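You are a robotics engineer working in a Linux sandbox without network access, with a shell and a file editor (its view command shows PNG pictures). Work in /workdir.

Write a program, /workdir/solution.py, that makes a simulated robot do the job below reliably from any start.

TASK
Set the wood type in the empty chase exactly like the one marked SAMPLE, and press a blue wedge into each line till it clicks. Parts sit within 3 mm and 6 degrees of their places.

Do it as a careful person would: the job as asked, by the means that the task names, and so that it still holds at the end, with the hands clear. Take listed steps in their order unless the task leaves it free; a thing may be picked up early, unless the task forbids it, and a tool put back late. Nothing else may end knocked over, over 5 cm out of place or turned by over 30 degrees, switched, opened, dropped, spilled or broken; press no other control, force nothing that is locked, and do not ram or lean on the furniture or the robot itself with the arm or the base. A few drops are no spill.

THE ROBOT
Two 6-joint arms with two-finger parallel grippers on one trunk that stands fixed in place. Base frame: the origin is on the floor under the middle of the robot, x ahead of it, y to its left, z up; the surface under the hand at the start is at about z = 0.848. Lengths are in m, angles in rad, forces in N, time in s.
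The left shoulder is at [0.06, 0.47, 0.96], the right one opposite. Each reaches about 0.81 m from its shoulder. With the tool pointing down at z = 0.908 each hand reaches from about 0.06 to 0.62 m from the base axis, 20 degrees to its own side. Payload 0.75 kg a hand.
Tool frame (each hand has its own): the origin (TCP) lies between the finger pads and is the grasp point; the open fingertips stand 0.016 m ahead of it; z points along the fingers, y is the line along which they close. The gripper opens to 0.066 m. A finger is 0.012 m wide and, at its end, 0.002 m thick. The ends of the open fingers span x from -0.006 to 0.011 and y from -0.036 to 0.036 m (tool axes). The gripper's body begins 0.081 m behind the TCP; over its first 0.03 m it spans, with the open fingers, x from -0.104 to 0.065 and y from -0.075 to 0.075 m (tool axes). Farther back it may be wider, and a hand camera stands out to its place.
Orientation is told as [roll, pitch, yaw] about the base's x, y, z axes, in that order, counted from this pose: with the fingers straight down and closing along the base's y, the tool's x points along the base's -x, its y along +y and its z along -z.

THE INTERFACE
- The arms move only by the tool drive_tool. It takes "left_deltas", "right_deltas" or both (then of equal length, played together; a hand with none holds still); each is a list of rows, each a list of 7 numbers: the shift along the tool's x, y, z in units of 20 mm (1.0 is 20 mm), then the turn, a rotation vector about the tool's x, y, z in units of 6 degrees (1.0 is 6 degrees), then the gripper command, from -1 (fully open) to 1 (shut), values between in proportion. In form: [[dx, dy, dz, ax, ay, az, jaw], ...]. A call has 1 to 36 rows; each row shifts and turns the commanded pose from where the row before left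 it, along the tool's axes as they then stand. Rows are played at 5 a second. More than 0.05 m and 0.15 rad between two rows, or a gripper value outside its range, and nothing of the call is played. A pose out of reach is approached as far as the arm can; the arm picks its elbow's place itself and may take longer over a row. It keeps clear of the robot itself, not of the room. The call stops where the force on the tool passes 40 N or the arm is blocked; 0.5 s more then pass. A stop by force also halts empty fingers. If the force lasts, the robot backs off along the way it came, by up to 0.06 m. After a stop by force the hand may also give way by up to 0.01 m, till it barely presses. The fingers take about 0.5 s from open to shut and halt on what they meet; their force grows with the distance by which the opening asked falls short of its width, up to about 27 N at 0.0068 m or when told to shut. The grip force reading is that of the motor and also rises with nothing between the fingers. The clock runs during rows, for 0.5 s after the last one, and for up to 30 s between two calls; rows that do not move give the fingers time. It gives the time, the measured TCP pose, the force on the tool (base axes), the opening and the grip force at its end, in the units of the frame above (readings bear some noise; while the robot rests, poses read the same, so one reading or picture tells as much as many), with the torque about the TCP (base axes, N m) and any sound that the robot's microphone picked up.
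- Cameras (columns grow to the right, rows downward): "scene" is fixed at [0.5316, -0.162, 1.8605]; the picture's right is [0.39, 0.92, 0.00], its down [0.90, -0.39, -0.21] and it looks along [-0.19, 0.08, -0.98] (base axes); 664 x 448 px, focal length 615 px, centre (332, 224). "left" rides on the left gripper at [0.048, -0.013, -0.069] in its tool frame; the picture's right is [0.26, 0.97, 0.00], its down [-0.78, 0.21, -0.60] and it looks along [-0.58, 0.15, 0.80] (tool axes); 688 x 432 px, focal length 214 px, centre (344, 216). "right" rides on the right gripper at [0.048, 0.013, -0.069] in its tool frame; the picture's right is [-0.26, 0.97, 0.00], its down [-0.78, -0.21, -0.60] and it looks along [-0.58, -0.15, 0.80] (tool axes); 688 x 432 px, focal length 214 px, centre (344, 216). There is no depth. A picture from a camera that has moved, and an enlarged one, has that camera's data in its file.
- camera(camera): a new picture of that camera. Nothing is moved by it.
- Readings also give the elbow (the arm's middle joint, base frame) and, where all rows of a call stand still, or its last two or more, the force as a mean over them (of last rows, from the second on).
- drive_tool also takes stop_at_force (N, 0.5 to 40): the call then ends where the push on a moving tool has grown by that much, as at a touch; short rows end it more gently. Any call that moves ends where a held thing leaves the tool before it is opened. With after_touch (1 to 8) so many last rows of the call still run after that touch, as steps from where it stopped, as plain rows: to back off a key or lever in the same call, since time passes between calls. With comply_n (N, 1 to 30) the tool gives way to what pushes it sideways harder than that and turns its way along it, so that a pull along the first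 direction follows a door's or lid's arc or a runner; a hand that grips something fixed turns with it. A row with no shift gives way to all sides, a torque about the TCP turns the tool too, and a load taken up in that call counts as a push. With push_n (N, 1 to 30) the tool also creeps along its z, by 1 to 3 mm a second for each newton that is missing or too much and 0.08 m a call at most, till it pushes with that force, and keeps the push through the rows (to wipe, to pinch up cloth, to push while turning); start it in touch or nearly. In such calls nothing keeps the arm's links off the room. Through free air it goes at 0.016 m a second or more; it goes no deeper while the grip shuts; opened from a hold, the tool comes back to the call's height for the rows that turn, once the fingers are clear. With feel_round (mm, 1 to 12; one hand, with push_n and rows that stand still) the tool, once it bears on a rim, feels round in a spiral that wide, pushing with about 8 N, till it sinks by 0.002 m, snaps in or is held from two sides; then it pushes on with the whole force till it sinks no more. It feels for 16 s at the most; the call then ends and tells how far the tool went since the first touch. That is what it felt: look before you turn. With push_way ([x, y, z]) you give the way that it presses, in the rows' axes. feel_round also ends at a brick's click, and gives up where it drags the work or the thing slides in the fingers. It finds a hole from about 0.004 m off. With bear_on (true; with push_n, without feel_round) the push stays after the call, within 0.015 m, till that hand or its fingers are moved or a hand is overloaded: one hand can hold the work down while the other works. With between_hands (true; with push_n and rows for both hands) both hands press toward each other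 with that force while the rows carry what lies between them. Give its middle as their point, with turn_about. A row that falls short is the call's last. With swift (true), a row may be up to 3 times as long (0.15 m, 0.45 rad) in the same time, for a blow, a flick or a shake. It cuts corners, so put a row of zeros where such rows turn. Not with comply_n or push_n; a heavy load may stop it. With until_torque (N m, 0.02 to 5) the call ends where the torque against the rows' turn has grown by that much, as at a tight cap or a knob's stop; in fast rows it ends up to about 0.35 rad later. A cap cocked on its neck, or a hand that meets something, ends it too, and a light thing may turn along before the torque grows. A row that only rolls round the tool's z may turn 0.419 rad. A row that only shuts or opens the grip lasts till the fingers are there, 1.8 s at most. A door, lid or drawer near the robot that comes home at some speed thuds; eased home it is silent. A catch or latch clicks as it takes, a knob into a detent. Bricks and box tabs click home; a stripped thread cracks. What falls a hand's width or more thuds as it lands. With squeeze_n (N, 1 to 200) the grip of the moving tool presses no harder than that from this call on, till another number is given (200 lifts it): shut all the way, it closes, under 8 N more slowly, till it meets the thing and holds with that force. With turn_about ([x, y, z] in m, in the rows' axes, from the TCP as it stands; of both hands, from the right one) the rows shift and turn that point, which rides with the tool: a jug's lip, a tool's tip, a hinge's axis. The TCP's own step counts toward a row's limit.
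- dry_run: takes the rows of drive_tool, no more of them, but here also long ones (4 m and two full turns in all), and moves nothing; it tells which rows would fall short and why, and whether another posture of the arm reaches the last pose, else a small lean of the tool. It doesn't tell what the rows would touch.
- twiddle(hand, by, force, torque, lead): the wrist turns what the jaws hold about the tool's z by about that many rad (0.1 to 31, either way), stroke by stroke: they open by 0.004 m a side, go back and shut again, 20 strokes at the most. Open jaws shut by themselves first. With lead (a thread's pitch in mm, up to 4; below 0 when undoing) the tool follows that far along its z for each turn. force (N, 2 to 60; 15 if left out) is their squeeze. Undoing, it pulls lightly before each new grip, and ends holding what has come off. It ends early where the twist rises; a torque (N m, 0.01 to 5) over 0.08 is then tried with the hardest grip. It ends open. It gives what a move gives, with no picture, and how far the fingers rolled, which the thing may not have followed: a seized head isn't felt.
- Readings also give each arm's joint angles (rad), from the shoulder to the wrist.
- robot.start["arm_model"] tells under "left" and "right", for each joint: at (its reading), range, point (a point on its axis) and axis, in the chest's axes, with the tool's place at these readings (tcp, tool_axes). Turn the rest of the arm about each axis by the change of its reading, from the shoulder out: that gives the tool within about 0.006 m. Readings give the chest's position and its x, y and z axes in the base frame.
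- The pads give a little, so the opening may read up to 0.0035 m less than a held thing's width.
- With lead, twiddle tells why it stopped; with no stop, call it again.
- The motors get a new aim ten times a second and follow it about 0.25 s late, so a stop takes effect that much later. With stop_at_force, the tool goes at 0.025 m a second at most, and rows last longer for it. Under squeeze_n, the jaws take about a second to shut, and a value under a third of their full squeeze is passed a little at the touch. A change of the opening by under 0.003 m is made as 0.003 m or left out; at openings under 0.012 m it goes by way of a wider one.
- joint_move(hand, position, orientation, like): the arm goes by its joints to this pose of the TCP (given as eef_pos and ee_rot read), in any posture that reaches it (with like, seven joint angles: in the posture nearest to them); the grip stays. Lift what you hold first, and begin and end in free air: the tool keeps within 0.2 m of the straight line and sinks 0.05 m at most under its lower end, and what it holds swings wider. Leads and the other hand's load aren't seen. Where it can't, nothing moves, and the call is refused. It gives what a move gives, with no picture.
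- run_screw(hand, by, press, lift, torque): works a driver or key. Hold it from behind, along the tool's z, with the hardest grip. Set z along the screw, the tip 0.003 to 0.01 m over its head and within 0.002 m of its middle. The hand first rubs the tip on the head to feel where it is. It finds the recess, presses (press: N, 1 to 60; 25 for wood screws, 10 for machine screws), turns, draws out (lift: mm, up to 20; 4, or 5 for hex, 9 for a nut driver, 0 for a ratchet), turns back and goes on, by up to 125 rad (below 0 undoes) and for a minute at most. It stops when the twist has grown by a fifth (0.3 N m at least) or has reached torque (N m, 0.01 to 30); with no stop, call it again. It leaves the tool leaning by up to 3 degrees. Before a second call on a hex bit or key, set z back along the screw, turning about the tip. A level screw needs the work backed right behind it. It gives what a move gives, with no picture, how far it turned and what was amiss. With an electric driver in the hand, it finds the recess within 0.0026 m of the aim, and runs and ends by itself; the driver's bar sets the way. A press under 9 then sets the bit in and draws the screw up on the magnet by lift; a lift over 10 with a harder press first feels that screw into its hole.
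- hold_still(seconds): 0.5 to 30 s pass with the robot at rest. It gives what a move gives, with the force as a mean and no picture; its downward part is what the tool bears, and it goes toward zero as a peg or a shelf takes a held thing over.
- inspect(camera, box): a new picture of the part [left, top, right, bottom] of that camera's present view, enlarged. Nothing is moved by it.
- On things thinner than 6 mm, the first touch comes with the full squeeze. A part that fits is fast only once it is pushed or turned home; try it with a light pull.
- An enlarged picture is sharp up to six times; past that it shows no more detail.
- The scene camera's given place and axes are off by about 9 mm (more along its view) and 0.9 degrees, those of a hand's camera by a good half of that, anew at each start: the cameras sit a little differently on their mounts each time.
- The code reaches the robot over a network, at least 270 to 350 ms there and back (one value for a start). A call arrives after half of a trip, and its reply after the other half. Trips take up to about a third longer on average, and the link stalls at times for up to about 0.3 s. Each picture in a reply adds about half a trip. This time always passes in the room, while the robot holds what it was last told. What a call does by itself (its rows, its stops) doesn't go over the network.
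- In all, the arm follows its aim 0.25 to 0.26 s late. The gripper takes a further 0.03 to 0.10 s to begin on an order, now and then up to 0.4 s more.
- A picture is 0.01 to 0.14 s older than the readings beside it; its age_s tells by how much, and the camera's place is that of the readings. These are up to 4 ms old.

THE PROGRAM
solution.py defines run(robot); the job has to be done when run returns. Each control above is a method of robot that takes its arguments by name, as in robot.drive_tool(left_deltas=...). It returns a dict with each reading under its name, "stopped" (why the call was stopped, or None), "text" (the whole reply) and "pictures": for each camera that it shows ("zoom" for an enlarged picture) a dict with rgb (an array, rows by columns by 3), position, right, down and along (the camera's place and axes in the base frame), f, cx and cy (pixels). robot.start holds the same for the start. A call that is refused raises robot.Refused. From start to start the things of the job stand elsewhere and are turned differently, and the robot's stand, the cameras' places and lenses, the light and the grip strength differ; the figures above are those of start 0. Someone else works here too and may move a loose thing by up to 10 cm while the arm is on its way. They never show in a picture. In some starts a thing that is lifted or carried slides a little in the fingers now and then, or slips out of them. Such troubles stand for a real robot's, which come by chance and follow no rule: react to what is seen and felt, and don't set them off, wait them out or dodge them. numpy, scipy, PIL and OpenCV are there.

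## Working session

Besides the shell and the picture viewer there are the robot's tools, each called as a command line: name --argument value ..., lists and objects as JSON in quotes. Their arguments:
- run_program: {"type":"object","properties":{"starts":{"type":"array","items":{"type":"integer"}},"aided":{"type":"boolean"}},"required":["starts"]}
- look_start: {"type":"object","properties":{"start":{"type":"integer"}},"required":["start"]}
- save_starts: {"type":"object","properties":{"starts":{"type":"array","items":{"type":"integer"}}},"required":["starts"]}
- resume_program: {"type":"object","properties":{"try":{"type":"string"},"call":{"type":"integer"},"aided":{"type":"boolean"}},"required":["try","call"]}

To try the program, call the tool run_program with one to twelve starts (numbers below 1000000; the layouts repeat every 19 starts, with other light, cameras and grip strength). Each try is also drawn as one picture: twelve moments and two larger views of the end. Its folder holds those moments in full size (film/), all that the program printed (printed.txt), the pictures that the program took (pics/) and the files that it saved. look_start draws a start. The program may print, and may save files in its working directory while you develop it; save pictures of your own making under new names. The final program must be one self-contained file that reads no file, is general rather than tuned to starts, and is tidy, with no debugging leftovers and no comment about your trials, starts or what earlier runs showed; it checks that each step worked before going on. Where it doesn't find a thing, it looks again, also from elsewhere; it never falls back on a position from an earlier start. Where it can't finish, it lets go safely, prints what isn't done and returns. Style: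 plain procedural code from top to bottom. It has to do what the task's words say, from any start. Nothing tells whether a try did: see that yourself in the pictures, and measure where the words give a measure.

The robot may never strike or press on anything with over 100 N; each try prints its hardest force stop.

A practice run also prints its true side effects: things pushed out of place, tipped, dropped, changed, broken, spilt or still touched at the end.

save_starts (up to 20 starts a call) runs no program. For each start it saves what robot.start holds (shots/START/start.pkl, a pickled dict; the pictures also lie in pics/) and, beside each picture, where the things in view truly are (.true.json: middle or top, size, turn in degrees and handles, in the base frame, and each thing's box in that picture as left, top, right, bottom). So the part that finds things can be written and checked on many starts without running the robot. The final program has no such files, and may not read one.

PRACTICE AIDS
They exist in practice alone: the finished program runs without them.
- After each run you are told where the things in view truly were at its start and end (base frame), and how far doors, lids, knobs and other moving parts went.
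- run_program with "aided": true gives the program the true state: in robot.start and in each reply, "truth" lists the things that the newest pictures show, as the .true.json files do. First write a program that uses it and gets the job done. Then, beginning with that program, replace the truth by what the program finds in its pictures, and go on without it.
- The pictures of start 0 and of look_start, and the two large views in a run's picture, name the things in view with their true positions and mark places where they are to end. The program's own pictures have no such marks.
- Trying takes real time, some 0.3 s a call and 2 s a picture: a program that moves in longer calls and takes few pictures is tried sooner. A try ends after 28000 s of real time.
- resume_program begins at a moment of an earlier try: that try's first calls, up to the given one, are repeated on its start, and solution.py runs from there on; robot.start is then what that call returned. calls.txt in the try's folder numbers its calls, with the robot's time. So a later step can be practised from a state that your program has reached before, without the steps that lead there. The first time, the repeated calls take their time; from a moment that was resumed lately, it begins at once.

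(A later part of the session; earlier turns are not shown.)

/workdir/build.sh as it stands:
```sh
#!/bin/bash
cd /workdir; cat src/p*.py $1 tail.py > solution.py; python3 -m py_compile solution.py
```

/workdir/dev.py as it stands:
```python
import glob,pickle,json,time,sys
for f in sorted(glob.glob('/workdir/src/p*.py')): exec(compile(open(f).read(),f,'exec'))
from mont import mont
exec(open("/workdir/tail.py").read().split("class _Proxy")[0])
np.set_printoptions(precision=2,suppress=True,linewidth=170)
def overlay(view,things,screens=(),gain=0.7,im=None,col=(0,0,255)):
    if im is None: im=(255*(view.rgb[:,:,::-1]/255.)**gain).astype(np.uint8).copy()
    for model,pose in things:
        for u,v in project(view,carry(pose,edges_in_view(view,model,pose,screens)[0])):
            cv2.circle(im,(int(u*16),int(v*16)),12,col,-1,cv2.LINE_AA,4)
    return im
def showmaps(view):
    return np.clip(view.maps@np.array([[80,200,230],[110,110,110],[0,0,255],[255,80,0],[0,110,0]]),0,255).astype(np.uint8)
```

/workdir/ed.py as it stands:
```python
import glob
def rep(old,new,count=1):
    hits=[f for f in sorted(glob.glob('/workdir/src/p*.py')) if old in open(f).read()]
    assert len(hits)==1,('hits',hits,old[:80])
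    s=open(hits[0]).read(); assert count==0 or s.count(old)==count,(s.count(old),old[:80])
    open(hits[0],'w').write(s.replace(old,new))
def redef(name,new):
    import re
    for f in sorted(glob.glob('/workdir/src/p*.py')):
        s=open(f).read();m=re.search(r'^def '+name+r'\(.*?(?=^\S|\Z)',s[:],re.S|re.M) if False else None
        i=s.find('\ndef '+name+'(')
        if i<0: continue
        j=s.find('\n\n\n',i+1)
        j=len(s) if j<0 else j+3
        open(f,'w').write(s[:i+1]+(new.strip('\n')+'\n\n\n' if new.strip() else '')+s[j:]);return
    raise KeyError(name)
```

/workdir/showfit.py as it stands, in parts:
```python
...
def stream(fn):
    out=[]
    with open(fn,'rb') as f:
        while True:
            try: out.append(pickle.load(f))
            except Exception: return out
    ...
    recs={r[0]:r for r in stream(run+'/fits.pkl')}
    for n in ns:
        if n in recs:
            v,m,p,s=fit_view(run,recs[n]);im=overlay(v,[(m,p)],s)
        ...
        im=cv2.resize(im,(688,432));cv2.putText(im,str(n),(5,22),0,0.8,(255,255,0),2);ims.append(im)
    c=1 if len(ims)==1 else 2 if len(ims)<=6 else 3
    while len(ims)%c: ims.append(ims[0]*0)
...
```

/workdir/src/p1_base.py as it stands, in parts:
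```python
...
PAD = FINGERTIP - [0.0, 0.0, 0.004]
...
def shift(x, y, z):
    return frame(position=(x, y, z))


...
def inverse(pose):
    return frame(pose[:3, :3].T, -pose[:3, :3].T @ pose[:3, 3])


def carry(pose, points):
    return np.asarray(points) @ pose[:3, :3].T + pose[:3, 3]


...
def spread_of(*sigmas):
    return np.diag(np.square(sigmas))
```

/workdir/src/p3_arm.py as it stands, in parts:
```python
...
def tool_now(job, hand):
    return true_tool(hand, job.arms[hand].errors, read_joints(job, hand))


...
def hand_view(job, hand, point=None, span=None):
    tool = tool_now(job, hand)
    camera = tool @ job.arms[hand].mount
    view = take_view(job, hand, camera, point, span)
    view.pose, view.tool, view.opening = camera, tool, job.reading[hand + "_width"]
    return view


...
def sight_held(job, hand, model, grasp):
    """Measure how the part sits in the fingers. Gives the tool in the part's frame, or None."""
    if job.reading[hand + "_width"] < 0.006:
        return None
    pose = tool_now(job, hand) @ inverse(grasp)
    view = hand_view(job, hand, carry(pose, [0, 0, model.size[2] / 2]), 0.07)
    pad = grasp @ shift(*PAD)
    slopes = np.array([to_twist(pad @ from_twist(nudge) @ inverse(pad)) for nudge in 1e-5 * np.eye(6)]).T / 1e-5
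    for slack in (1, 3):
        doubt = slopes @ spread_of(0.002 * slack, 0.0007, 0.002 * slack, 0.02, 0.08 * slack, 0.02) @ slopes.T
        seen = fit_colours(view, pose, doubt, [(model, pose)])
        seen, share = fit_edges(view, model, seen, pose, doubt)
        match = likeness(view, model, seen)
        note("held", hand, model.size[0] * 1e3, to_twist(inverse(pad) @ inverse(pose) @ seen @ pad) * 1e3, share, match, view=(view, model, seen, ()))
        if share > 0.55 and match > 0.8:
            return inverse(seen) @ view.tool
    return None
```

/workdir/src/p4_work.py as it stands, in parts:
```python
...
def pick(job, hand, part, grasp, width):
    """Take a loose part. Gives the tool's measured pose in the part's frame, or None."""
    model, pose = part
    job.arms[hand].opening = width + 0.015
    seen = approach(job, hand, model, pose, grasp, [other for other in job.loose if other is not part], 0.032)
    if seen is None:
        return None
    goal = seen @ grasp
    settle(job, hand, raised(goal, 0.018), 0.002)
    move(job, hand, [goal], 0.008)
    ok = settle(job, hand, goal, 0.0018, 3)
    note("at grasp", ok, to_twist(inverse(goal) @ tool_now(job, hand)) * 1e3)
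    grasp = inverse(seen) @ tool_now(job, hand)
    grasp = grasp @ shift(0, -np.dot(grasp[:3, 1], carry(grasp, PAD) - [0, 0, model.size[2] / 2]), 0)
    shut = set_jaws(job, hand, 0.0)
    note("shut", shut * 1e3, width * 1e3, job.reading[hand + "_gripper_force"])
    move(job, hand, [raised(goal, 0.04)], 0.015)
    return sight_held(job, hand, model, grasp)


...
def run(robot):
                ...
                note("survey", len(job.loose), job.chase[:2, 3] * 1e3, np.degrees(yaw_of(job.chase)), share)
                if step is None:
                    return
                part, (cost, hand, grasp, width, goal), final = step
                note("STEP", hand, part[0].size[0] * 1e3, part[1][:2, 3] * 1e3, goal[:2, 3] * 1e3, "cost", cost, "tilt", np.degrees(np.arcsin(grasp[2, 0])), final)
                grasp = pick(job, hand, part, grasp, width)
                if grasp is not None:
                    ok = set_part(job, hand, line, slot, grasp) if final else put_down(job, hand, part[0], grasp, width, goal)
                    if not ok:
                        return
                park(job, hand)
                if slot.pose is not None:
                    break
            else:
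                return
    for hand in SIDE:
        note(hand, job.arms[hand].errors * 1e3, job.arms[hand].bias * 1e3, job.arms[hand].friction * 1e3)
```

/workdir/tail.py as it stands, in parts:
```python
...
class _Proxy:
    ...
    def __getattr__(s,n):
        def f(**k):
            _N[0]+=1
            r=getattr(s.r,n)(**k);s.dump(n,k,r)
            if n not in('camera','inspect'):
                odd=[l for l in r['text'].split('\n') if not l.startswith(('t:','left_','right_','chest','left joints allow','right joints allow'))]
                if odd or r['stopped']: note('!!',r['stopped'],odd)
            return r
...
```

View /workdir/v/f.png

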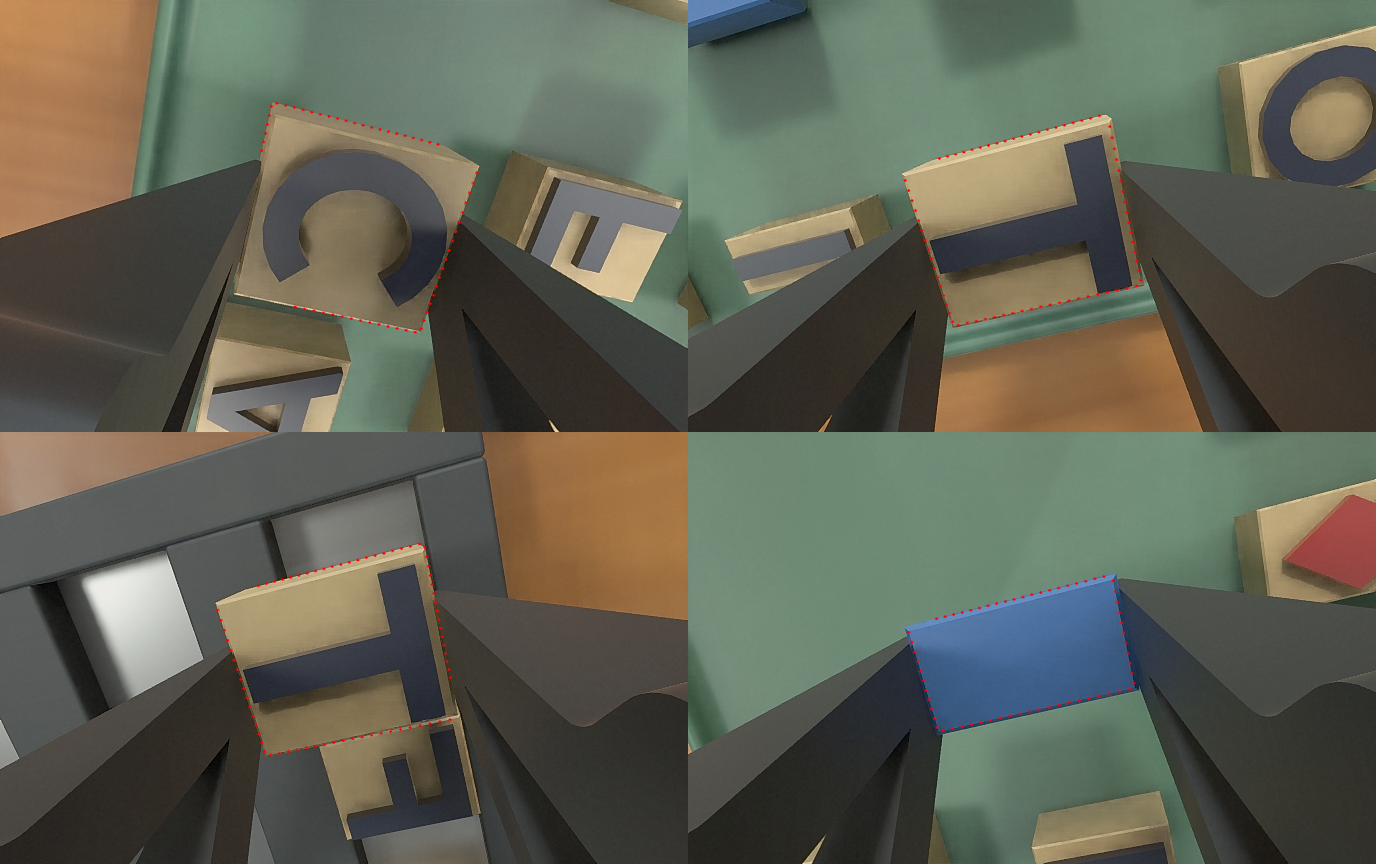

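```bash
cd /workdir && cat > e3.py <<'EOF'
from ed import *
rep("spread_of(0.002 * slack, 0.0007, 0.002 * slack, 0.02, 0.08 * slack, 0.02)","spread_of(0.002 * slack, 0.0007, 0.002 * slack, 0.005, 0.04 * slack ** 2, 0.008)")
rep('''    pose = tool_now(job, hand) @ inverse(grasp)
    view = hand_view(job, hand, carry(pose, [0, 0, model.size[2] / 2]), 0.07)
    pad = grasp @ shift(*PAD)
''','''    pad = grasp @ shift(*PAD)
    closing = np.round(pad[:3, 1])
    pad[:3, :3] = cv2.Rodrigues(np.cross(pad[:3, 1], closing))[0] @ pad[:3, :3]
    pad[:3, 3] -= closing * np.dot(closing, pad[:3, 3] - [0, 0, model.size[2] / 2])
    pose = tool_now(job, hand) @ shift(*PAD) @ inverse(pad)
    view = hand_view(job, hand, carry(pose, [0, 0, model.size[2] / 2]), 0.07)
''')
rep('''    grasp = grasp @ shift(0, -np.dot(grasp[:3, 1], carry(grasp, PAD) - [0, 0, model.size[2] / 2]), 0)
''','')
rep('''                    if not ok:
                        return
''','''                    if not ok:
                        return
                elif job.arms[hand].opening == 0:
                    return
''')
EOF
python3 e3.py && ./build.sh
```

```text
(no output)
```

run_program --starts '[0,4,10]'

```text
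start 0: the program ran to its end; ended at 832 s after 556 calls; force stops 1, the hardest at 46 N; side effects: none; picture: runs/009_start0/film.png
truly, at the start (base frame, m): empty type chase middle [0.404, -0.206, 0.856], turned -94.0 degrees; letter c block middle [0.507, 0.087, 0.864], turned -99.0 degrees; letter r block middle [0.396, 0.104, 0.864], turned -99.0 degrees; letter a block middle [0.524, 0.193, 0.864], turned -99.0 degrees; letter f block middle [0.452, 0.095, 0.864], turned -99.0 degrees; letter t block middle [0.413, 0.21, 0.864], turned -99.0 degrees; diamond ornament block middle [0.444, 0.042, 0.864], turned -99.0 degrees; letter f block middle [0.333, 0.059, 0.864], turned -99.0 degrees; letter a block middle [0.515, 0.14, 0.864], turned -99.0 degrees; letter i block middle [0.38, -0.003, 0.864], turned -99.0 degrees; letter r block middle [0.468, 0.202, 0.864], turned -99.0 degrees; diamond ornament block middle [0.405, 0.157, 0.864], turned -99.0 degrees; letter t block middle [0.435, -0.012, 0.864], turned -99.0 degrees; letter o block middle [0.491, -0.02, 0.864], turned -99.0 degrees; letter d block middle [0.325, 0.005, 0.864], turned -99.0 degrees; letter a block middle [0.349, 0.165, 0.864], turned -99.0 degrees
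truly, at the end (base frame, m): empty type chase middle [0.404, -0.206, 0.856], turned -95.0 degrees; letter c block middle [0.45, -0.273, 0.865], turned -95.0 degrees; letter r block middle [0.452, -0.245, 0.865], turned -95.0 degrees; letter a block middle [0.524, 0.193, 0.864], turned -99.0 degrees; letter f block middle [0.4, -0.251, 0.865], turned -95.0 degrees; letter t block middle [0.346, -0.264, 0.869], turned -93.0 degrees; diamond ornament block middle [0.398, -0.272, 0.865], turned -95.0 degrees; letter f block middle [0.458, -0.188, 0.865], turned -95.0 degrees; letter a block middle [0.455, -0.215, 0.865], turned -95.0 degrees; letter i block middle [0.404, -0.196, 0.865], turned -95.0 degrees; letter r block middle [0.406, -0.174, 0.865], turned -95.0 degrees; diamond ornament block middle [0.409, -0.142, 0.862], turned 45.0 degrees; letter t block middle [0.459, -0.164, 0.865], turned -94.0 degrees; letter o block middle [0.491, -0.02, 0.864], turned -99.0 degrees; letter d block middle [0.325, 0.005, 0.864], turned -99.0 degrees; letter a block middle [0.403, -0.222, 0.865], turned -95.0 degrees

start 4: the program ran to its end; ended at 36 s after 28 calls; force stops 0; side effects: none; picture: runs/009_start4/film.png
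truly, at the start (base frame, m): empty type chase middle [0.391, -0.113, 0.86], turned -90.0 degrees; letter c block middle [0.494, 0.151, 0.867], turned -92.0 degrees; letter r block middle [0.382, 0.155, 0.867], turned -92.0 degrees; letter a block middle [0.497, 0.259, 0.867], turned -92.0 degrees; letter f block middle [0.438, 0.153, 0.867], turned -92.0 degrees; letter t block middle [0.385, 0.263, 0.867], turned -92.0 degrees; diamond ornament block middle [0.436, 0.099, 0.867], turned -92.0 degrees; letter f block middle [0.324, 0.103, 0.867], turned -92.0 degrees; letter a block middle [0.496, 0.205, 0.867], turned -92.0 degrees; letter i block middle [0.378, 0.047, 0.867], turned -92.0 degrees; letter r block middle [0.441, 0.261, 0.867], turned -92.0 degrees; diamond ornament block middle [0.384, 0.209, 0.867], turned -92.0 degrees; letter t block middle [0.434, 0.045, 0.867], turned -92.0 degrees; letter o block middle [0.49, 0.043, 0.867], turned -92.0 degrees; letter d block middle [0.322, 0.049, 0.867], turned -92.0 degrees; letter a block middle [0.328, 0.211, 0.867], turned -92.0 degrees
truly, at the end (base frame, m): empty type chase middle [0.391, -0.113, 0.86], turned -90.0 degrees; letter c block middle [0.494, 0.151, 0.867], turned -92.0 degrees; letter r block middle [0.382, 0.155, 0.867], turned -92.0 degrees; letter a block middle [0.497, 0.259, 0.867], turned -92.0 degrees; letter f block middle [0.438, 0.153, 0.867], turned -92.0 degrees; letter t block middle [0.385, 0.263, 0.867], turned -92.0 degrees; diamond ornament block middle [0.436, 0.099, 0.867], turned -92.0 degrees; letter f block middle [0.324, 0.103, 0.867], turned -92.0 degrees; letter a block middle [0.496, 0.205, 0.867], turned -92.0 degrees; letter i block middle [0.378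, 0.047, 0.867], turned -92.0 degrees; letter r block middle [0.441, 0.261, 0.867], turned -92.0 degrees; diamond ornament block middle [0.384, 0.209, 0.867], turned -92.0 degrees; letter t block middle [0.434, 0.045, 0.867], turned -92.0 degrees; letter o block middle [0.49, 0.043, 0.867], turned -92.0 degrees; letter d block middle [0.322, 0.049, 0.867], turned -92.0 degrees; letter a block middle [0.328, 0.211, 0.867], turned -92.0 degrees

start 10: the program ran to its end; ended at 848 s after 558 calls; force stops 3, the hardest at 44 N; side effects: none; picture: runs/009_start10/film.png
truly, at the start (base frame, m): empty type chase middle [0.384, -0.182, 0.857], turned -90.0 degrees; letter c block middle [0.48, 0.117, 0.864], turned -89.0 degrees; letter r block middle [0.368, 0.115, 0.864], turned -89.0 degrees; letter a block middle [0.477, 0.225, 0.864], turned -89.0 degrees; letter f block middle [0.424, 0.116, 0.864], turned -89.0 degrees; letter t block middle [0.365, 0.222, 0.864], turned -89.0 degrees; diamond ornament block middle [0.425, 0.062, 0.864], turned -89.0 degrees; letter f block middle [0.313, 0.059, 0.864], turned -89.0 degrees; letter a block middle [0.478, 0.171, 0.864], turned -89.0 degrees; letter i block middle [0.37, 0.007, 0.864], turned -89.0 degrees; letter r block middle [0.421, 0.224, 0.864], turned -89.0 degrees; diamond ornament block middle [0.366, 0.168, 0.864], turned -89.0 degrees; letter t block middle [0.426, 0.008, 0.864], turned -89.0 degrees; letter o block middle [0.482, 0.009, 0.864], turned -89.0 degrees; letter d block middle [0.314, 0.005, 0.864], turned -89.0 degrees; letter a block middle [0.31, 0.167, 0.864], turned -89.0 degrees
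truly, at the end (base frame, m): empty type chase middle [0.39, -0.175, 0.857], turned -91.0 degrees; letter c block middle [0.441, -0.238, 0.865], turned -91.0 degrees; letter r block middle [0.441, -0.21, 0.865], turned -91.0 degrees; letter a block middle [0.477, 0.225, 0.864], turned -89.0 degrees; letter f block middle [0.389, -0.22, 0.865], turned -91.0 degrees; letter t block middle [0.337, -0.237, 0.865], turned -91.0 degrees; diamond ornament block middle [0.389, -0.241, 0.865], turned -91.0 degrees; letter f block middle [0.442, -0.153, 0.865], turned -91.0 degrees; letter a block middle [0.39, -0.193, 0.865], turned -91.0 degrees; letter i block middle [0.389, -0.171, 0.87], turned -91.0 degrees; letter r block middle [0.391, -0.15, 0.865], turned -91.0 degrees; diamond ornament block middle [0.391, -0.126, 0.865], turned -91.0 degrees; letter t block middle [0.442, -0.129, 0.865], turned -91.0 degrees; letter o block middle [0.483, 0.009, 0.864], turned -89.0 degrees; letter d block middle [0.315, 0.005, 0.864], turned -89.0 degrees; letter a block middle [0.442, -0.18, 0.865], turned -91.0 degrees
```

```bash
cd /workdir; cat runs/009_start4/notes.txt | cut -c1-150|head -20; grep -E 'STEP|!!|RESULT| in |slid|press|relax|left \[|right \[|False \[' runs/009_start0/notes.txt | cut -c1-200 | sed 's/ None//'; tail -12 runs/009_start0/notes.txt | cut -c1-150
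```

```text
#6 mount left [4.4 2.1 -1.4 -1.2 -0.1 -5.0] 1.00
#13 mount right [-12.1 1.3 -12.3 -1.0 -0.2 2.0] 1.00
#20 texts (((1 2 3 4 5 0) -1) ((6 4 3 7 2 6 0) -1) ((5 8 9 3 10 0) -1))
#22 doubtful 31.50 [437.3 244.4] 0.84 0.63
#22 doubtful 31.50 [377.0 139.7] 0.82 0.71
#23 measure 24.75 [-13.6 10.9] 24.50 1
#24 measure 31.50 [-15.2 13.5] 28.75 1
#25 measure 31.25 [-15.6 15.1] 30.75 1
#26 measure 23.75 [-11.6 11.1] 22.75 1
#27 measure 23.50 [-12.0 11.8] 23.75 1
#28 measure 19.00 [-9.5 9.2] 18.75 1
#28 sample False () 11
#28 left [0.0 0.0 0.0 0.0 0.0 0.0 0.0 0.0 0.0 0.0 0.0 0.0 0.0 0.0 0.0 0.0] [-11.9 -7.2 -9.8 14.3 0.8 -11.4] [1.0 16.6 6.8 4.3 3.7 4.3]
#28 right [0.0 0.0 0.0 0.0 0.0 0.0 0.0 0.0 0.0 0.0 0.0 0.0 0.0 0.0 0.0 0.0] [4.8 -2.1 -4.9 -4.5 -1.2 1.2] [2.6 17.0 8.7 1.1 4.3 4.4]
#28 cpu 4.25
#6 mount left [-5.4 -2.0 -2.3 -2.4 -0.4 3.2] 1.00
#13 mount right [0.4 4.7 1.3 0.2 -1.4 -1.2] 0.97
#35 STEP left 26.25 [502.0 98.6] [333.6 126.7] cost 0.59 tilt 15.00 False
#45 at grasp False [-0.7 0.8 2.1 -1.1 -3.2 -3.5]
#58 STEP right 26.25 [332.3 127.2] [443.2 -259.4] cost 0.45 tilt 25.00 True
#77 in [-9.4 1.3 1.8 2.7 11.1 0.9] (12.90 1.20 -0.20)
#78 slid [0.5 1.0 2.7 2.7 9.9 -3.1] (15.30 7.40 -6.00)
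#83 RESULT [-0.2 0.1 0.8 -5.8 -1.3 4.1]
#87 STEP right 28.25 [391.1 116.5] [445.3 -232.0] cost 0.62 tilt 30.00 True
#94 at grasp False [-2.4 -0.3 2.3 4.1 -5.6 1.6]
#103 in [-8.4 0.4 0.9 -6.5 6.8 2.8] (12.80 2.90 -2.30)
#104 slid [0.1 -0.2 4.1 3.8 10.6 1.8] (4.50 6.60 -8.00)
#109 RESULT [-0.3 0.1 -0.4 -0.0 -0.4 -1.4]
#113 STEP left 30.75 [510.7 151.9] [352.4 123.5] cost 0.35 tilt 15.00 False
#120 at grasp False [-1.7 1.9 3.2 -9.3 -1.6 0.8]
#133 STEP right 30.75 [351.9 123.4] [447.7 -202.2] cost 0.32 tilt 25.00 True
#149 in [-8.1 0.5 3.3 3.8 6.7 1.3] (13.60 5.10 -2.50)
#150 slid [1.1 -0.3 5.5 6.5 10.4 5.1] (9.40 9.30 -6.20)
#155 RESULT [-0.8 -0.1 -0.1 0.6 -0.1 7.8]
#159 STEP right 22.75 [327.1 72.3] [449.2 -176.2] cost 0.05 tilt 15.00 True
#174 in [-8.9 0.8 1.0 0.0 5.3 -2.1] (14.50 6.70 -2.40)
#175 slid [1.5 0.5 3.0 3.8 8.0 0.7] (14.20 9.60 -2.30)
#180 RESULT [-1.4 -0.2 -1.2 1.1 -1.8 -12.1]
#184 STEP right 23.75 [429.4 0.7] [451.3 -152.6] cost 0.00 tilt 15.00 True
#198 in [-9.2 0.7 0.0 -0.3 4.7 -0.6] (14.20 8.50 -0.60)
#199 slid [1.0 0.0 0.4 -0.3 2.4 2.4] (15.20 11.20 -2.70)
#204 RESULT [-0.4 0.0 -0.2 0.0 0.0 9.9]
#208 STEP right 16.00 [382.8 63.1] [453.1 -132.4] cost 0.06 tilt 20.00 True
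#216 at grasp False [3.3 0.6 -2.5 -2.3 7.1 -0.7]
#228 in [-0.3 0.4 -1.3 0.6 4.6 -1.2] (13.30 8.60 -2.00)
#228 press [-0.3 0.4 -1.3 0.6 4.6 -1.2] (13.30 8.60 -2.00)
#229 press [-0.8 0.9 -1.8 4.4 7.7 -6.5] (7.20 2.50 11.70)
#230 !! (heard: snap)
#230 press [-0.7 1.0 -2.6 9.1 9.7 -6.1] (-7.00 -5.70 10.90)
#231 press [-0.8 1.1 -2.7 12.0 12.7 -7.1] (-2.90 -5.40 16.40)
#232 press [-1.0 1.4 -2.8 13.8 18.6 -7.7] (-3.90 -6.80 22.90)
#233 press [-3.0 2.5 -3.9 22.2 33.5 -5.8] (-16.70 -15.40 24.60)
#233 pressed [-3.0 2.5 -3.9 22.2 33.5 -5.8] (-16.70 -15.40 24.60)
#236 relaxed [-3.0 2.3 -3.9 22.2 35.4 -6.8] (1.20 -0.10 1.60)
#241 RESULT [-0.4 0.0 -0.6 0.4 -0.5 -3.4]
#245 STEP right 18.25 [438.1 53.9] [390.7 -258.9] cost 0.28 tilt 25.00 True
#259 in [-7.0 -0.0 0.1 6.1 3.9 2.4] (12.50 1.80 -2.60)
#260 slid [0.9 -1.1 2.6 4.2 9.6 -1.8] (14.20 9.80 -7.80)
#265 RESULT [-0.1 0.1 -0.2 -0.3 -0.4 -0.8]
#269 STEP right 22.75 [446.8 107.6] [391.7 -238.8] cost 1.44 tilt 35.00 True
#276 at grasp False [-7.1 -2.7 5.0 14.9 -20.8 2.2]
#285 in [-9.4 -0.1 4.9 12.3 11.8 -9.5] (11.70 1.50 -4.30)
#286 slid [-1.8 0.0 4.2 -1.0 22.4 -12.3] (6.50 6.00 8.00)
#291 RESULT [-1.9 -0.0 -0.3 2.5 -1.2 19.5]
#295 STEP left 30.75 [344.5 179.3] [344.4 75.0] cost 0.00 tilt 15.00 False
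#315 STEP right 30.75 [343.3 74.7] [394.2 -211.7] cost 0.01 tilt 15.00 True
#331 in [-8.4 0.4 3.7 0.2 6.7 1.7] (11.70 5.30 -2.40)
#332 slid [1.7 0.3 6.1 14.4 9.5 5.7] (11.00 7.00 -1.10)
#337 RESULT [0.1 0.2 -0.3 0.0 0.6 -6.4]
#341 STEP right 12.25 [373.9 9.4] [396.2 -189.7] cost 0.00 tilt 15.00 True
#355 in [-9.5 0.5 1.6 5.6 12.4 0.0] (11.20 6.90 -1.50)
#356 slid [0.8 -0.3 4.0 4.5 14.0 3.3] (12.40 11.10 -3.70)
#361 RESULT [-0.1 -0.1 -0.2 0.3 0.1 1.2]
#365 STEP left 28.25 [464.0 214.3] [410.7 3.8] cost 0.00 tilt 15.00 False
#384 STEP right 28.25 [410.3 1.5] [398.2 -169.0] cost 0.00 tilt 15.00 True
#402 in [-6.9 -0.3 -0.6 -2.2 1.6 -3.5] (11.60 8.10 -2.00)
#403 slid [1.5 -0.7 2.5 6.5 5.4 2.9] (13.30 11.50 -2.40)
#408 RESULT [-0.2 0.2 -0.2 -0.1 0.0 -2.0]
#412 STEP left 18.25 [400.1 170.0] [410.6 3.8] cost 0.00 tilt 15.00 False
#429 STEP right 18.25 [410.5 1.2] [400.3 -145.2] cost 0.00 tilt 15.00 True
#444 in [-8.2 0.4 2.6 0.3 8.0 5.3] (11.30 8.70 -1.80)
#445 slid [1.4 -0.1 4.8 9.0 13.8 6.3] (12.00 11.50 -1.90)
#450 RESULT [-2.0 -0.2 -1.1 1.4 -0.3 -18.0]
#454 STEP left 16.00 [353.5 232.4] [410.8 3.8] cost 0.00 tilt 15.00 False
#473 STEP right 16.00 [410.2 0.3] [402.0 -127.6] cost 0.00 tilt 15.00 True
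#492 in [-1.6 -0.4 2.6 7.3 3.3 0.2] (11.00 9.90 0.20)
#492 press [-1.6 -0.4 2.6 7.3 3.3 0.2] (11.00 9.90 0.20)
#493 press [-1.4 -0.0 1.0 5.3 9.3 -1.3] (-5.30 -2.50 14.10)
#494 press [-1.1 0.7 -0.9 10.2 13.3 -2.3] (0.90 -1.40 25.50)
#495 press [-1.2 0.8 -1.3 12.1 15.2 -0.8] (-9.90 -7.70 24.20)
#496 press [-2.1 0.7 -2.9 18.9 18.2 2.6] (-14.10 -9.40 26.80)
#497 !! stopped in row 11 (right hand): the force on the tool passed its limit at 46 N (the readings are from after the stop); the commanded pose is now the measured one (stops so far: 1, the hardest 
#497 press [-2.6 0.9 -3.8 18.8 28.1 4.6] (-2.50 -1.80 1.20)
#497 pressed [-2.6 0.9 -3.8 18.8 28.1 4.6] (-2.50 -1.80 1.20)
#499 !! (stops so far: 1, the hardest at 46 N)
#500 !! (stops so far: 1, the hardest at 46 N)
#500 relaxed [-2.6 1.0 -3.6 25.6 22.2 7.9] (-3.80 -0.70 1.40)
#502 !! (stops so far: 1, the hardest at 46 N)
#503 !! (stops so far: 1, the hardest at 46 N)
#506 !! (stops so far: 1, the hardest at 46 N)
#509 STEP left 23.75 [408.6 223.5] [410.8 3.8] cost 0.00 tilt 15.00 False
#510 !! (stops so far: 1, the hardest at 46 N)
#512 !! (stops so far: 1, the hardest at 46 N)
#513 !! (stops so far: 1, the hardest at 46 N)
#514 !! (stops so far: 1, the hardest at 46 N)
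#515 !! (stops so far: 1, the hardest at 46 N)
#516 !! (stops so far: 1, the hardest at 46 N)
#517 !! (stops so far: 1, the hardest at 46 N)
#519 !! (stops so far: 1, the hardest at 46 N)
#521 !! (stops so far: 1, the hardest at 46 N)
#522 !! (stops so far: 1, the hardest at 46 N)
#523 !! (stops so far: 1, the hardest at 46 N)
#524 !! (stops so far: 1, the hardest at 46 N)
#525 !! (stops so far: 1, the hardest at 46 N)
#528 STEP right 23.75 [410.7 1.8] [338.4 -252.1] cost 0.00 tilt 15.00 True
#529 !! (stops so far: 1, the hardest at 46 N)
#531 !! (stops so far: 1, the hardest at 46 N)
#532 !! (stops so far: 1, the hardest at 46 N)
#533 !! (stops so far: 1, the hardest at 46 N)
#534 !! (stops so far: 1, the hardest at 46 N)
#535 !! (stops so far: 1, the hardest at 46 N)
#536 !! (stops so far: 1, the hardest at 46 N)
#537 !! (stops so far: 1, the hardest at 46 N)
#538 !! (stops so far: 1, the hardest at 46 N)
#538 at grasp False [-2.6 0.2 2.0 5.6 -1.9 3.1]
#539 !! (stops so far: 1, the hardest at 46 N)
#540 !! (stops so far: 1, the hardest at 46 N)
#542 !! (stops so far: 1, the hardest at 46 N)
#545 !! (stops so far: 1, the hardest at 46 N)
#546 !! (stops so far: 1, the hardest at 46 N)
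#546 in [-10.2 0.8 6.2 9.4 12.4 3.2] (9.40 4.00 -2.20)
#547 !! (stops so far: 1, the hardest at 46 N)
#547 slid [0.6 2.6 10.4 20.6 23.9 -3.4] (5.60 6.90 -3.00)
#549 !! (stops so far: 1, the hardest at 46 N)
#550 !! (stops so far: 1, the hardest at 46 N)
#553 !! (stops so far: 1, the hardest at 46 N)
#547 !! None (stops so far: 1, the hardest at 46 N)
#547 slid [0.6 2.6 10.4 20.6 23.9 -3.4] (5.60 6.90 -3.00) None
#548 held right 23.75 [-0.2 -0.3 -0.2 -0.5 -18.6 -0.1] 0.88 0.98
#549 !! None (stops so far: 1, the hardest at 46 N)
#549 open [0.7 2.4 10.4 20.7 22.9 -3.4] (-3.70 -1.10 -0.60) None
#550 !! None (stops so far: 1, the hardest at 46 N)
#551 sight right 179.10 blur 2.11 [-0.3 0.3 0.1 7.2 -3.1 1.8] 0.83 0.98
#552 sight right 23.75 blur 2.07 [-0.7 -5.8 0.8 -1.1 -0.9 23.4] 0.53 0.78
#553 !! None (stops so far: 1, the hardest at 46 N)
#555 doubtful 16.00 [409.9 -70.1] 0.85 0.49
#556 survey 6 [396.1 -193.6] -95.35 0.93
#556 cpu 53.52
```

```bash
cd /workdir && sed -i "s/'left joints allow','right joints allow'/'left joints allow','right joints allow','(stops so far'/" tail.py; grep -v 'stops so far: ., the hardest at .. N)$' runs/009_start0/notes.txt | sed -n '/^#440/,/^#454/p;/^#484/,/^#509/p' | cut -c1-150; python3 showfit.py 009_start0 446 450 487 498 504 508
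```

```text
#440 sight right 179.10 blur 2.09 [0.3 -0.8 -0.0 -5.6 -6.7 -3.6] 0.99 0.96
#441 held right 18.25 [-0.0 -0.2 0.0 0.0 0.4 0.3] 0.95 0.88
#443 hover [-7.5 -3.4 16.2 -100.7 0.7 -3.7] (-10.50 -6.60 0.00) None
#444 in [-8.2 0.4 2.6 0.3 8.0 5.3] (11.30 8.70 -1.80) None
#445 slid [1.4 -0.1 4.8 9.0 13.8 6.3] (12.00 11.50 -1.90) None
#446 held right 18.25 [-0.1 -0.2 0.0 0.7 2.5 0.1] 0.83 0.86
#447 open [1.2 -0.3 4.9 9.0 14.8 6.3] (-5.20 -3.50 -2.00) None
#449 sight right 179.10 blur 2.07 [0.0 -0.1 0.1 -0.4 -0.2 2.1] 0.98 0.99
#450 sight right 18.25 blur 2.06 [-3.9 -0.3 -1.9 1.6 -0.0 -20.0] 1.00 0.93
#450 RESULT [-2.0 -0.2 -1.1 1.4 -0.3 -18.0]
#454 survey 7 [395.8 -193.8] -95.31 0.94Traceback (most recent call last):
  File "/workdir/showfit.py", line 30, in <module>
    else: im=overlay(load_view(run,n),[])
                     ~~~~~~~~~^^^^^^^
  File "/workdir/showfit.py", line 15, in load_view
    fn=_M[run][n]
       ~~~~~~~^^^
KeyError: 487
```

View /workdir/v/f.png

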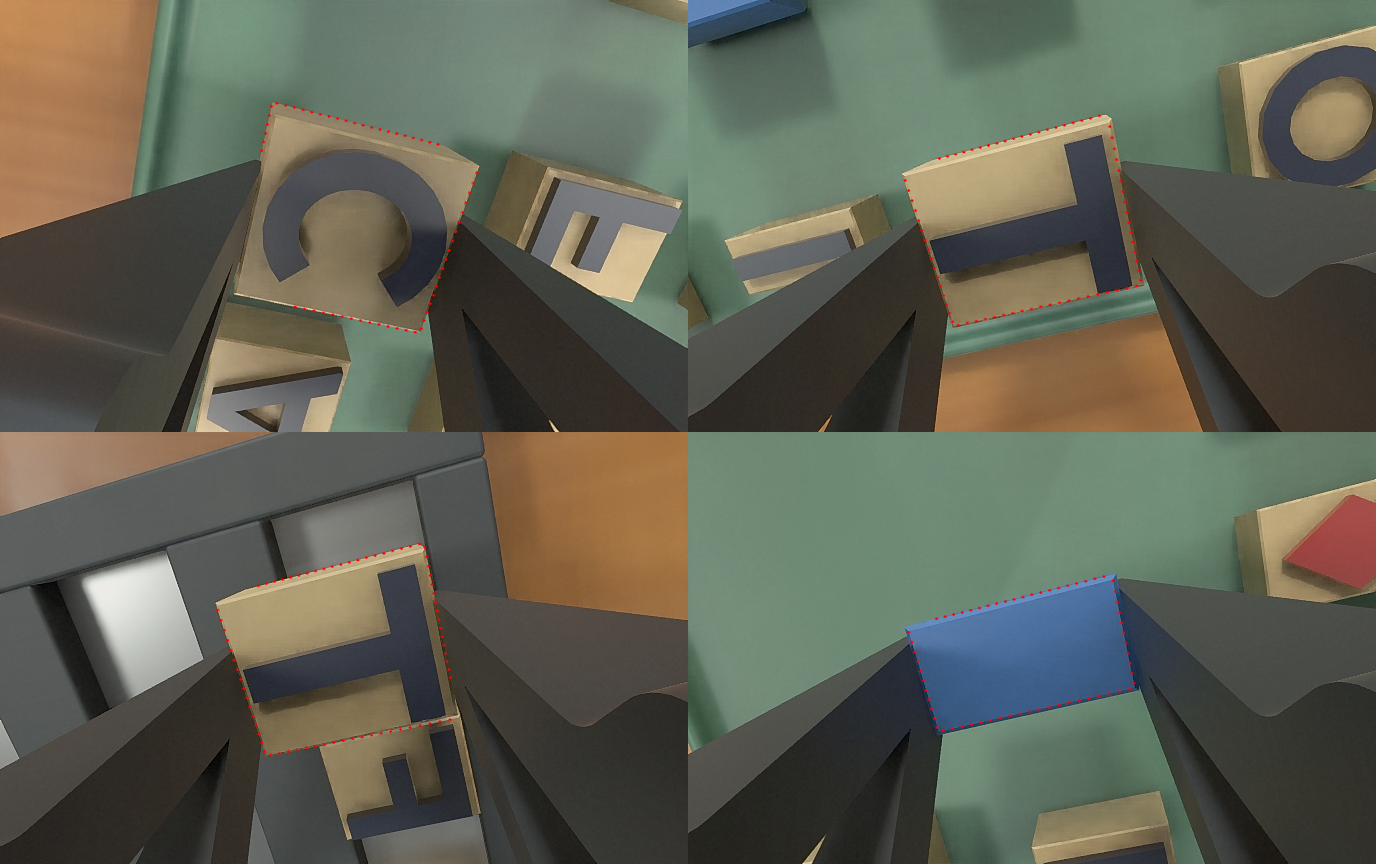

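```bash
cd /workdir && python3 - <<'EOF'
s=open('showfit.py').read()
s=s.replace("    for n in ns:\n","    os.system('rm -f /workdir/v/f.png');pc=[k for k,r in enumerate(stream(run+'/log.pkl')) if r[0] in('camera','inspect')]\n    for n in ns:\n        n=min(pc,key=lambda k:abs(k-n))\n")
s=s.replace("c=1 if len(ims)==1 else 2 if len(ims)<=6 else 3","c=1 if len(ims)==1 else 2 if len(ims)<=4 else 3")
open('showfit.py','w').write(s)
EOF
cat > nt.sh <<'EOF'
#!/bin/bash
awk -v a=$2 -v b=$3 '{n=substr($1,2)+0; if(n>=a&&n<=b)print}' /workdir/runs/$1*/notes.txt | sed 's/ None//' | cut -c1-170
EOF
chmod +x nt.sh; ./nt.sh 009_start0 484 508 | grep -v -E 'stops so|press'; python3 showfit.py 009_start0 446 450 487 498 504 508
```

```text
#485 sight right 179.10 blur 2.10 [1.1 -0.1 1.8 -5.2 -7.9 0.6] 0.98 0.92
#486 held right 16.00 [-0.8 -0.4 1.5 0.7 30.2 -4.3] 1.00 0.99
#491 hover [-1.5 -3.0 19.0 -97.5 4.9 3.6] (-6.20 -2.30 13.00)
#492 in [-1.6 -0.4 2.6 7.3 3.3 0.2] (11.00 9.90 0.20)
#497 !! stopped in row 11 (right hand): the force on the tool passed its limit at 46 N (the readings are from after the stop); the commanded pose is now the measured one 
#498 held right 16.00 [0.6 -0.4 -5.1 1.4 -41.3 -0.1] 1.00 1.00
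#500 relaxed [-2.6 1.0 -3.6 25.6 22.2 7.9] (-3.80 -0.70 1.40)
#501 held right 16.00 [0.6 -0.4 -5.1 1.3 -41.1 -0.0] 1.00 1.00
#502 open [-2.3 1.5 -3.4 25.6 22.2 5.9] (-0.80 -1.70 -0.60)
#504 sight right 179.10 blur 2.07 [-0.2 -0.0 -0.4 -0.6 0.5 -1.4] 0.98 0.95
#505 sight right 16.00 blur 2.07 [0.0 0.0 0.0 0.0 0.0 0.0] 0.00 0.46
#508 doubtful 16.00 [409.5 -68.9] 0.85 0.29
```

View /workdir/v/f.png

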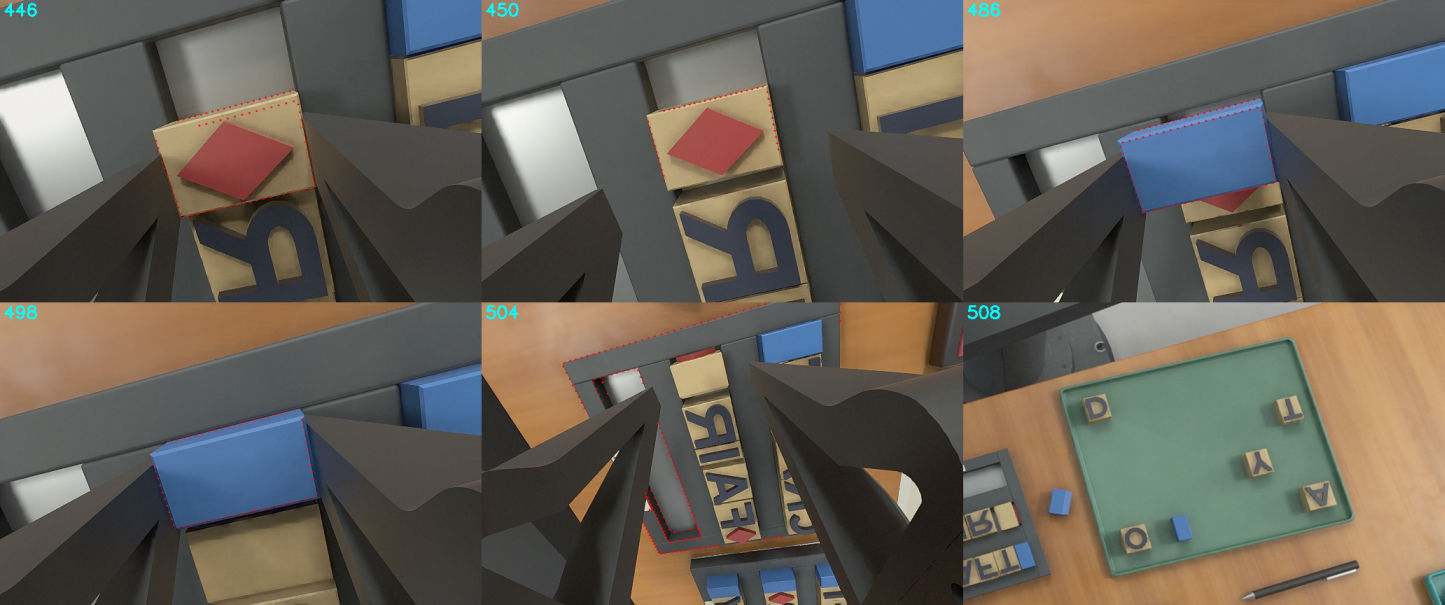

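```bash
cd /workdir && grep survey runs/009_start0/notes.txt | awk '{print $1,$4,$5,$6}' | uniq -f1 | tr '\n' ';'; echo; grep survey runs/009_start10/notes.txt | awk '{print $1,$4,$5,$6}' | uniq -f1| tr '\n' ';'; echo; grep -v 'None (stops so' runs/009_start10/notes.txt | grep -E '!!|RESULT| in |hover|slid|press |left \[|right \[|False \[|doubt'  | cut -c1-120 | sed 's/ None//'; tail -3 runs/009_start10/notes.txt | cut -c1-150
```

```text
#35 [396.5 -193.0] -94.66;#87 [396.3 -193.2] -94.75;#113 [396.3 -193.2] -94.76;#159 [395.5 -194.0] -95.05;#184 [395.4 -194.0] -95.05;#208 [395.4 -194.1] -95.05;#245 [396.6 -192.9] -95.11;#269 [395.9 -193.7] -95.31;#295 [395.9 -193.8] -95.31;#341 [395.8 -193.8] -95.32;#412 [395.8 -193.8] -95.31;#509 [396.1 -193.5] -95.35;#556 [396.1 -193.6] -95.35;
#35 [374.3 -174.4] -88.86;#55 [374.2 -174.4] -88.86;#85 [374.4 -174.4] -88.79;#117 [374.4 -174.4] -88.80;#170 [374.4 -174.4] -88.79;#228 [374.6 -174.2] -88.80;#255 [374.6 -174.1] -88.82;#414 [374.6 -174.2] -88.81;#461 [374.5 -174.2] -88.81;#514 [379.8 -167.2] -90.08;#533 [379.7 -167.2] -90.07;#558 [379.7 -167.2] -90.08;
#6 mount left [-8.0 -7.1 0.4 -0.0 -0.2 -2.6] 1.00
#13 mount right [-1.6 -2.3 3.6 -2.0 -2.8 2.5] 0.99
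#67 at grasp False [-1.1 0.2 1.8 1.1 -5.2 -2.4]
#74 hover [-9.2 -3.6 15.1 -102.1 4.0 -0.4] (-12.80 -5.50 -1.60)
#75 in [-9.2 -1.2 4.6 -0.6 10.0 0.9] (10.80 4.50 -1.30)
#76 slid [2.0 -0.4 8.0 9.7 14.3 0.7] (8.40 5.00 -3.10)
#81 RESULT [-0.4 -0.1 0.1 0.3 0.5 2.0]
#106 hover [-8.2 -3.3 16.7 -99.6 1.6 -4.2] (11.20 4.00 -4.20)
#107 in [-8.9 -0.9 -0.3 -0.7 0.2 2.3] (13.50 5.10 -2.00)
#108 slid [0.9 -0.8 0.9 -2.7 4.8 2.3] (15.70 9.60 -5.20)
#113 RESULT [0.1 -0.0 -0.1 -0.3 0.7 4.0]
#133 hover [-8.9 -3.1 16.0 -99.5 -3.5 1.7] (-9.40 -4.90 1.10)
#134 in [-7.2 0.0 2.1 -2.1 3.9 4.4] (13.40 5.10 -3.20)
#135 slid [0.8 0.5 4.1 12.5 13.4 -1.7] (11.60 8.20 -4.10)
#140 RESULT [-0.4 0.2 -0.0 -0.9 -0.1 1.2]
#159 hover [-8.0 -3.4 14.4 -103.9 3.5 -1.6] (-13.60 -7.90 -1.70)
#160 in [-8.6 -0.5 1.7 3.0 6.9 -0.6] (14.50 8.70 -1.30)
#161 slid [1.4 0.1 4.3 5.6 10.4 1.8] (13.10 9.90 -1.90)
#166 RESULT [-0.1 0.2 -0.1 -0.0 10.8 -9.4]
#186 hover [-8.3 -3.3 16.8 -98.0 4.1 -1.0] (2.50 2.60 4.20)
#187 in [-10.3 -0.2 1.0 0.8 1.8 1.1] (13.70 10.00 -1.80)
#188 slid [0.8 -0.7 4.0 3.5 6.4 0.5] (12.80 11.70 -1.90)
#193 RESULT [-0.3 0.0 0.0 -0.1 -0.9 -4.9]
#210 hover [0.8 -2.2 14.7 -101.8 -2.0 -3.7] (-0.90 -0.80 -6.20)
#211 in [-0.2 -0.2 0.1 -0.7 6.8 -1.2] (15.20 10.00 -2.40)
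#211 press [-0.2 -0.2 0.1 -0.7 6.8 -1.2] (15.20 10.00 -2.40)
#212 press [-0.8 0.4 -1.3 4.1 9.8 -1.7] (4.80 2.20 9.70)
#213 !! (heard: snap)
#213 press [-0.9 0.7 -2.3 4.1 13.8 -2.6] (3.00 -1.50 15.40)
#214 press [-0.9 0.9 -2.4 6.9 16.7 -0.5] (1.10 -2.90 18.70)
#215 press [-1.6 1.0 -2.9 12.7 23.6 -2.4] (-1.10 -6.00 23.70)
#216 press [-1.7 1.2 -3.7 18.2 30.4 2.8] (-10.90 -14.70 29.40)
#224 RESULT [-0.5 0.1 -0.4 0.2 -0.4 -1.2]
#244 hover [-8.0 -3.9 14.7 -100.2 1.2 -2.9] (3.30 0.20 5.10)
#245 in [-8.9 -0.3 1.7 3.3 2.9 -0.4] (12.40 3.80 -2.50)
#246 slid [0.2 -0.5 5.2 14.8 10.2 -0.6] (12.40 9.10 -5.10)
#251 RESULT [-0.3 0.1 -0.1 -0.1 -0.8 -8.9]
#289 hover [-8.6 -3.5 16.5 -98.9 6.6 0.0] (-10.00 -6.20 -1.00)
#290 in [-8.4 0.2 1.3 3.4 8.2 0.0] (12.50 6.10 -1.30)
#291 slid [-0.4 -0.3 5.3 8.1 12.8 3.9] (11.50 11.80 -4.70)
#296 RESULT [-1.1 -0.1 -0.1 -0.5 9.3 5.9]
#333 hover [-8.5 -2.6 16.1 -103.0 4.8 -0.5] (-11.40 -6.10 -1.50)
#334 in [-8.0 0.4 0.7 0.2 2.1 0.9] (12.50 7.50 -1.50)
#335 slid [-0.1 0.0 3.2 3.0 8.8 1.3] (10.30 10.30 -3.90)
#340 RESULT [-0.7 0.1 -0.1 -0.2 0.9 14.6]
#359 hover [-8.9 -3.3 15.1 -102.2 2.3 1.3] (-3.20 -2.90 2.90)
#360 in [-9.7 4.2 6.4 9.5 13.4 -2.8] (12.30 6.80 3.20)
#361 slid [1.4 1.7 6.1 13.0 8.1 3.5] (11.70 9.70 0.90)
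#403 hover [-7.5 -3.7 16.4 -101.0 6.0 4.0] (-11.70 -7.20 -0.90)
#404 in [-8.5 -0.0 0.6 3.1 7.0 0.1] (12.80 8.30 -1.90)
#405 slid [1.6 0.3 3.5 8.7 4.7 -2.4] (16.00 15.20 -4.10)
#410 RESULT [-1.0 0.1 0.0 0.1 -0.0 -7.0]
#450 hover [-8.8 -3.0 16.6 -97.2 1.2 2.6] (3.40 1.80 4.10)
#451 in [-7.1 -0.2 0.5 -2.0 5.1 -1.3] (12.80 10.10 -0.90)
#452 slid [1.8 -0.2 3.1 6.7 14.7 -1.4] (12.50 14.10 -2.50)
#457 RESULT [-1.7 0.0 0.1 -0.3 -0.2 7.8]
#493 hover [-0.2 -2.4 16.5 -96.6 2.3 2.0] (3.30 2.60 4.50)
#494 in [-0.5 0.1 -0.4 -0.5 0.5 3.1] (12.60 10.70 -1.80)
#494 press [-0.5 0.1 -0.4 -0.5 0.5 3.1] (12.60 10.70 -1.80)
#495 press [-1.2 0.6 -0.8 4.4 5.5 -0.0] (2.50 -2.10 12.60)
#496 press [-1.1 1.2 -0.9 8.2 8.4 1.0] (3.60 0.30 17.70)
#497 press [-1.5 1.4 -1.0 14.1 17.3 -0.5] (0.90 -4.30 21.40)
#498 press [-1.9 1.5 -1.4 17.9 19.2 5.5] (-8.70 -11.00 22.80)
#499 press [-3.5 2.6 -1.7 24.8 35.2 -0.3] (-9.40 -12.80 30.90)
#500 !! stopped in row 14 (right hand): the force on the tool passed its limit at 44 N (the readings are from after the 
#500 press [-5.4 4.2 -1.2 33.7 49.1 -7.8] (-3.50 -3.80 2.40)
#501 !! stopped in row 14 (right hand): the force on the tool passed its limit at 40 N (the readings are from after the 
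#501 press [-7.4 6.5 -0.9 46.1 56.0 -9.5] (-0.20 -2.00 3.40)
#502 !! stopped in row 14 (right hand): the force on the tool passed its limit at 42 N (the readings are from after the 
#510 RESULT [-0.8 -0.1 0.2 0.5 -2.9 -8.4]
#547 hover [-7.4 -3.1 16.2 -100.3 3.6 -3.5] (-9.80 -7.30 -1.80)
#548 in [-10.5 0.9 4.1 4.0 14.8 0.5] (9.30 7.30 -1.40)
#549 slid [-0.3 0.9 5.5 6.6 13.3 3.8] (8.70 9.20 -3.00)
#554 RESULT [-0.5 0.1 0.4 4.5 12.0 -0.9]
#555 !! None (stops so far: 3, the hardest at 44 N)
#558 survey 5 [379.7 -167.2] -90.08 0.90
#558 cpu 60.12
```

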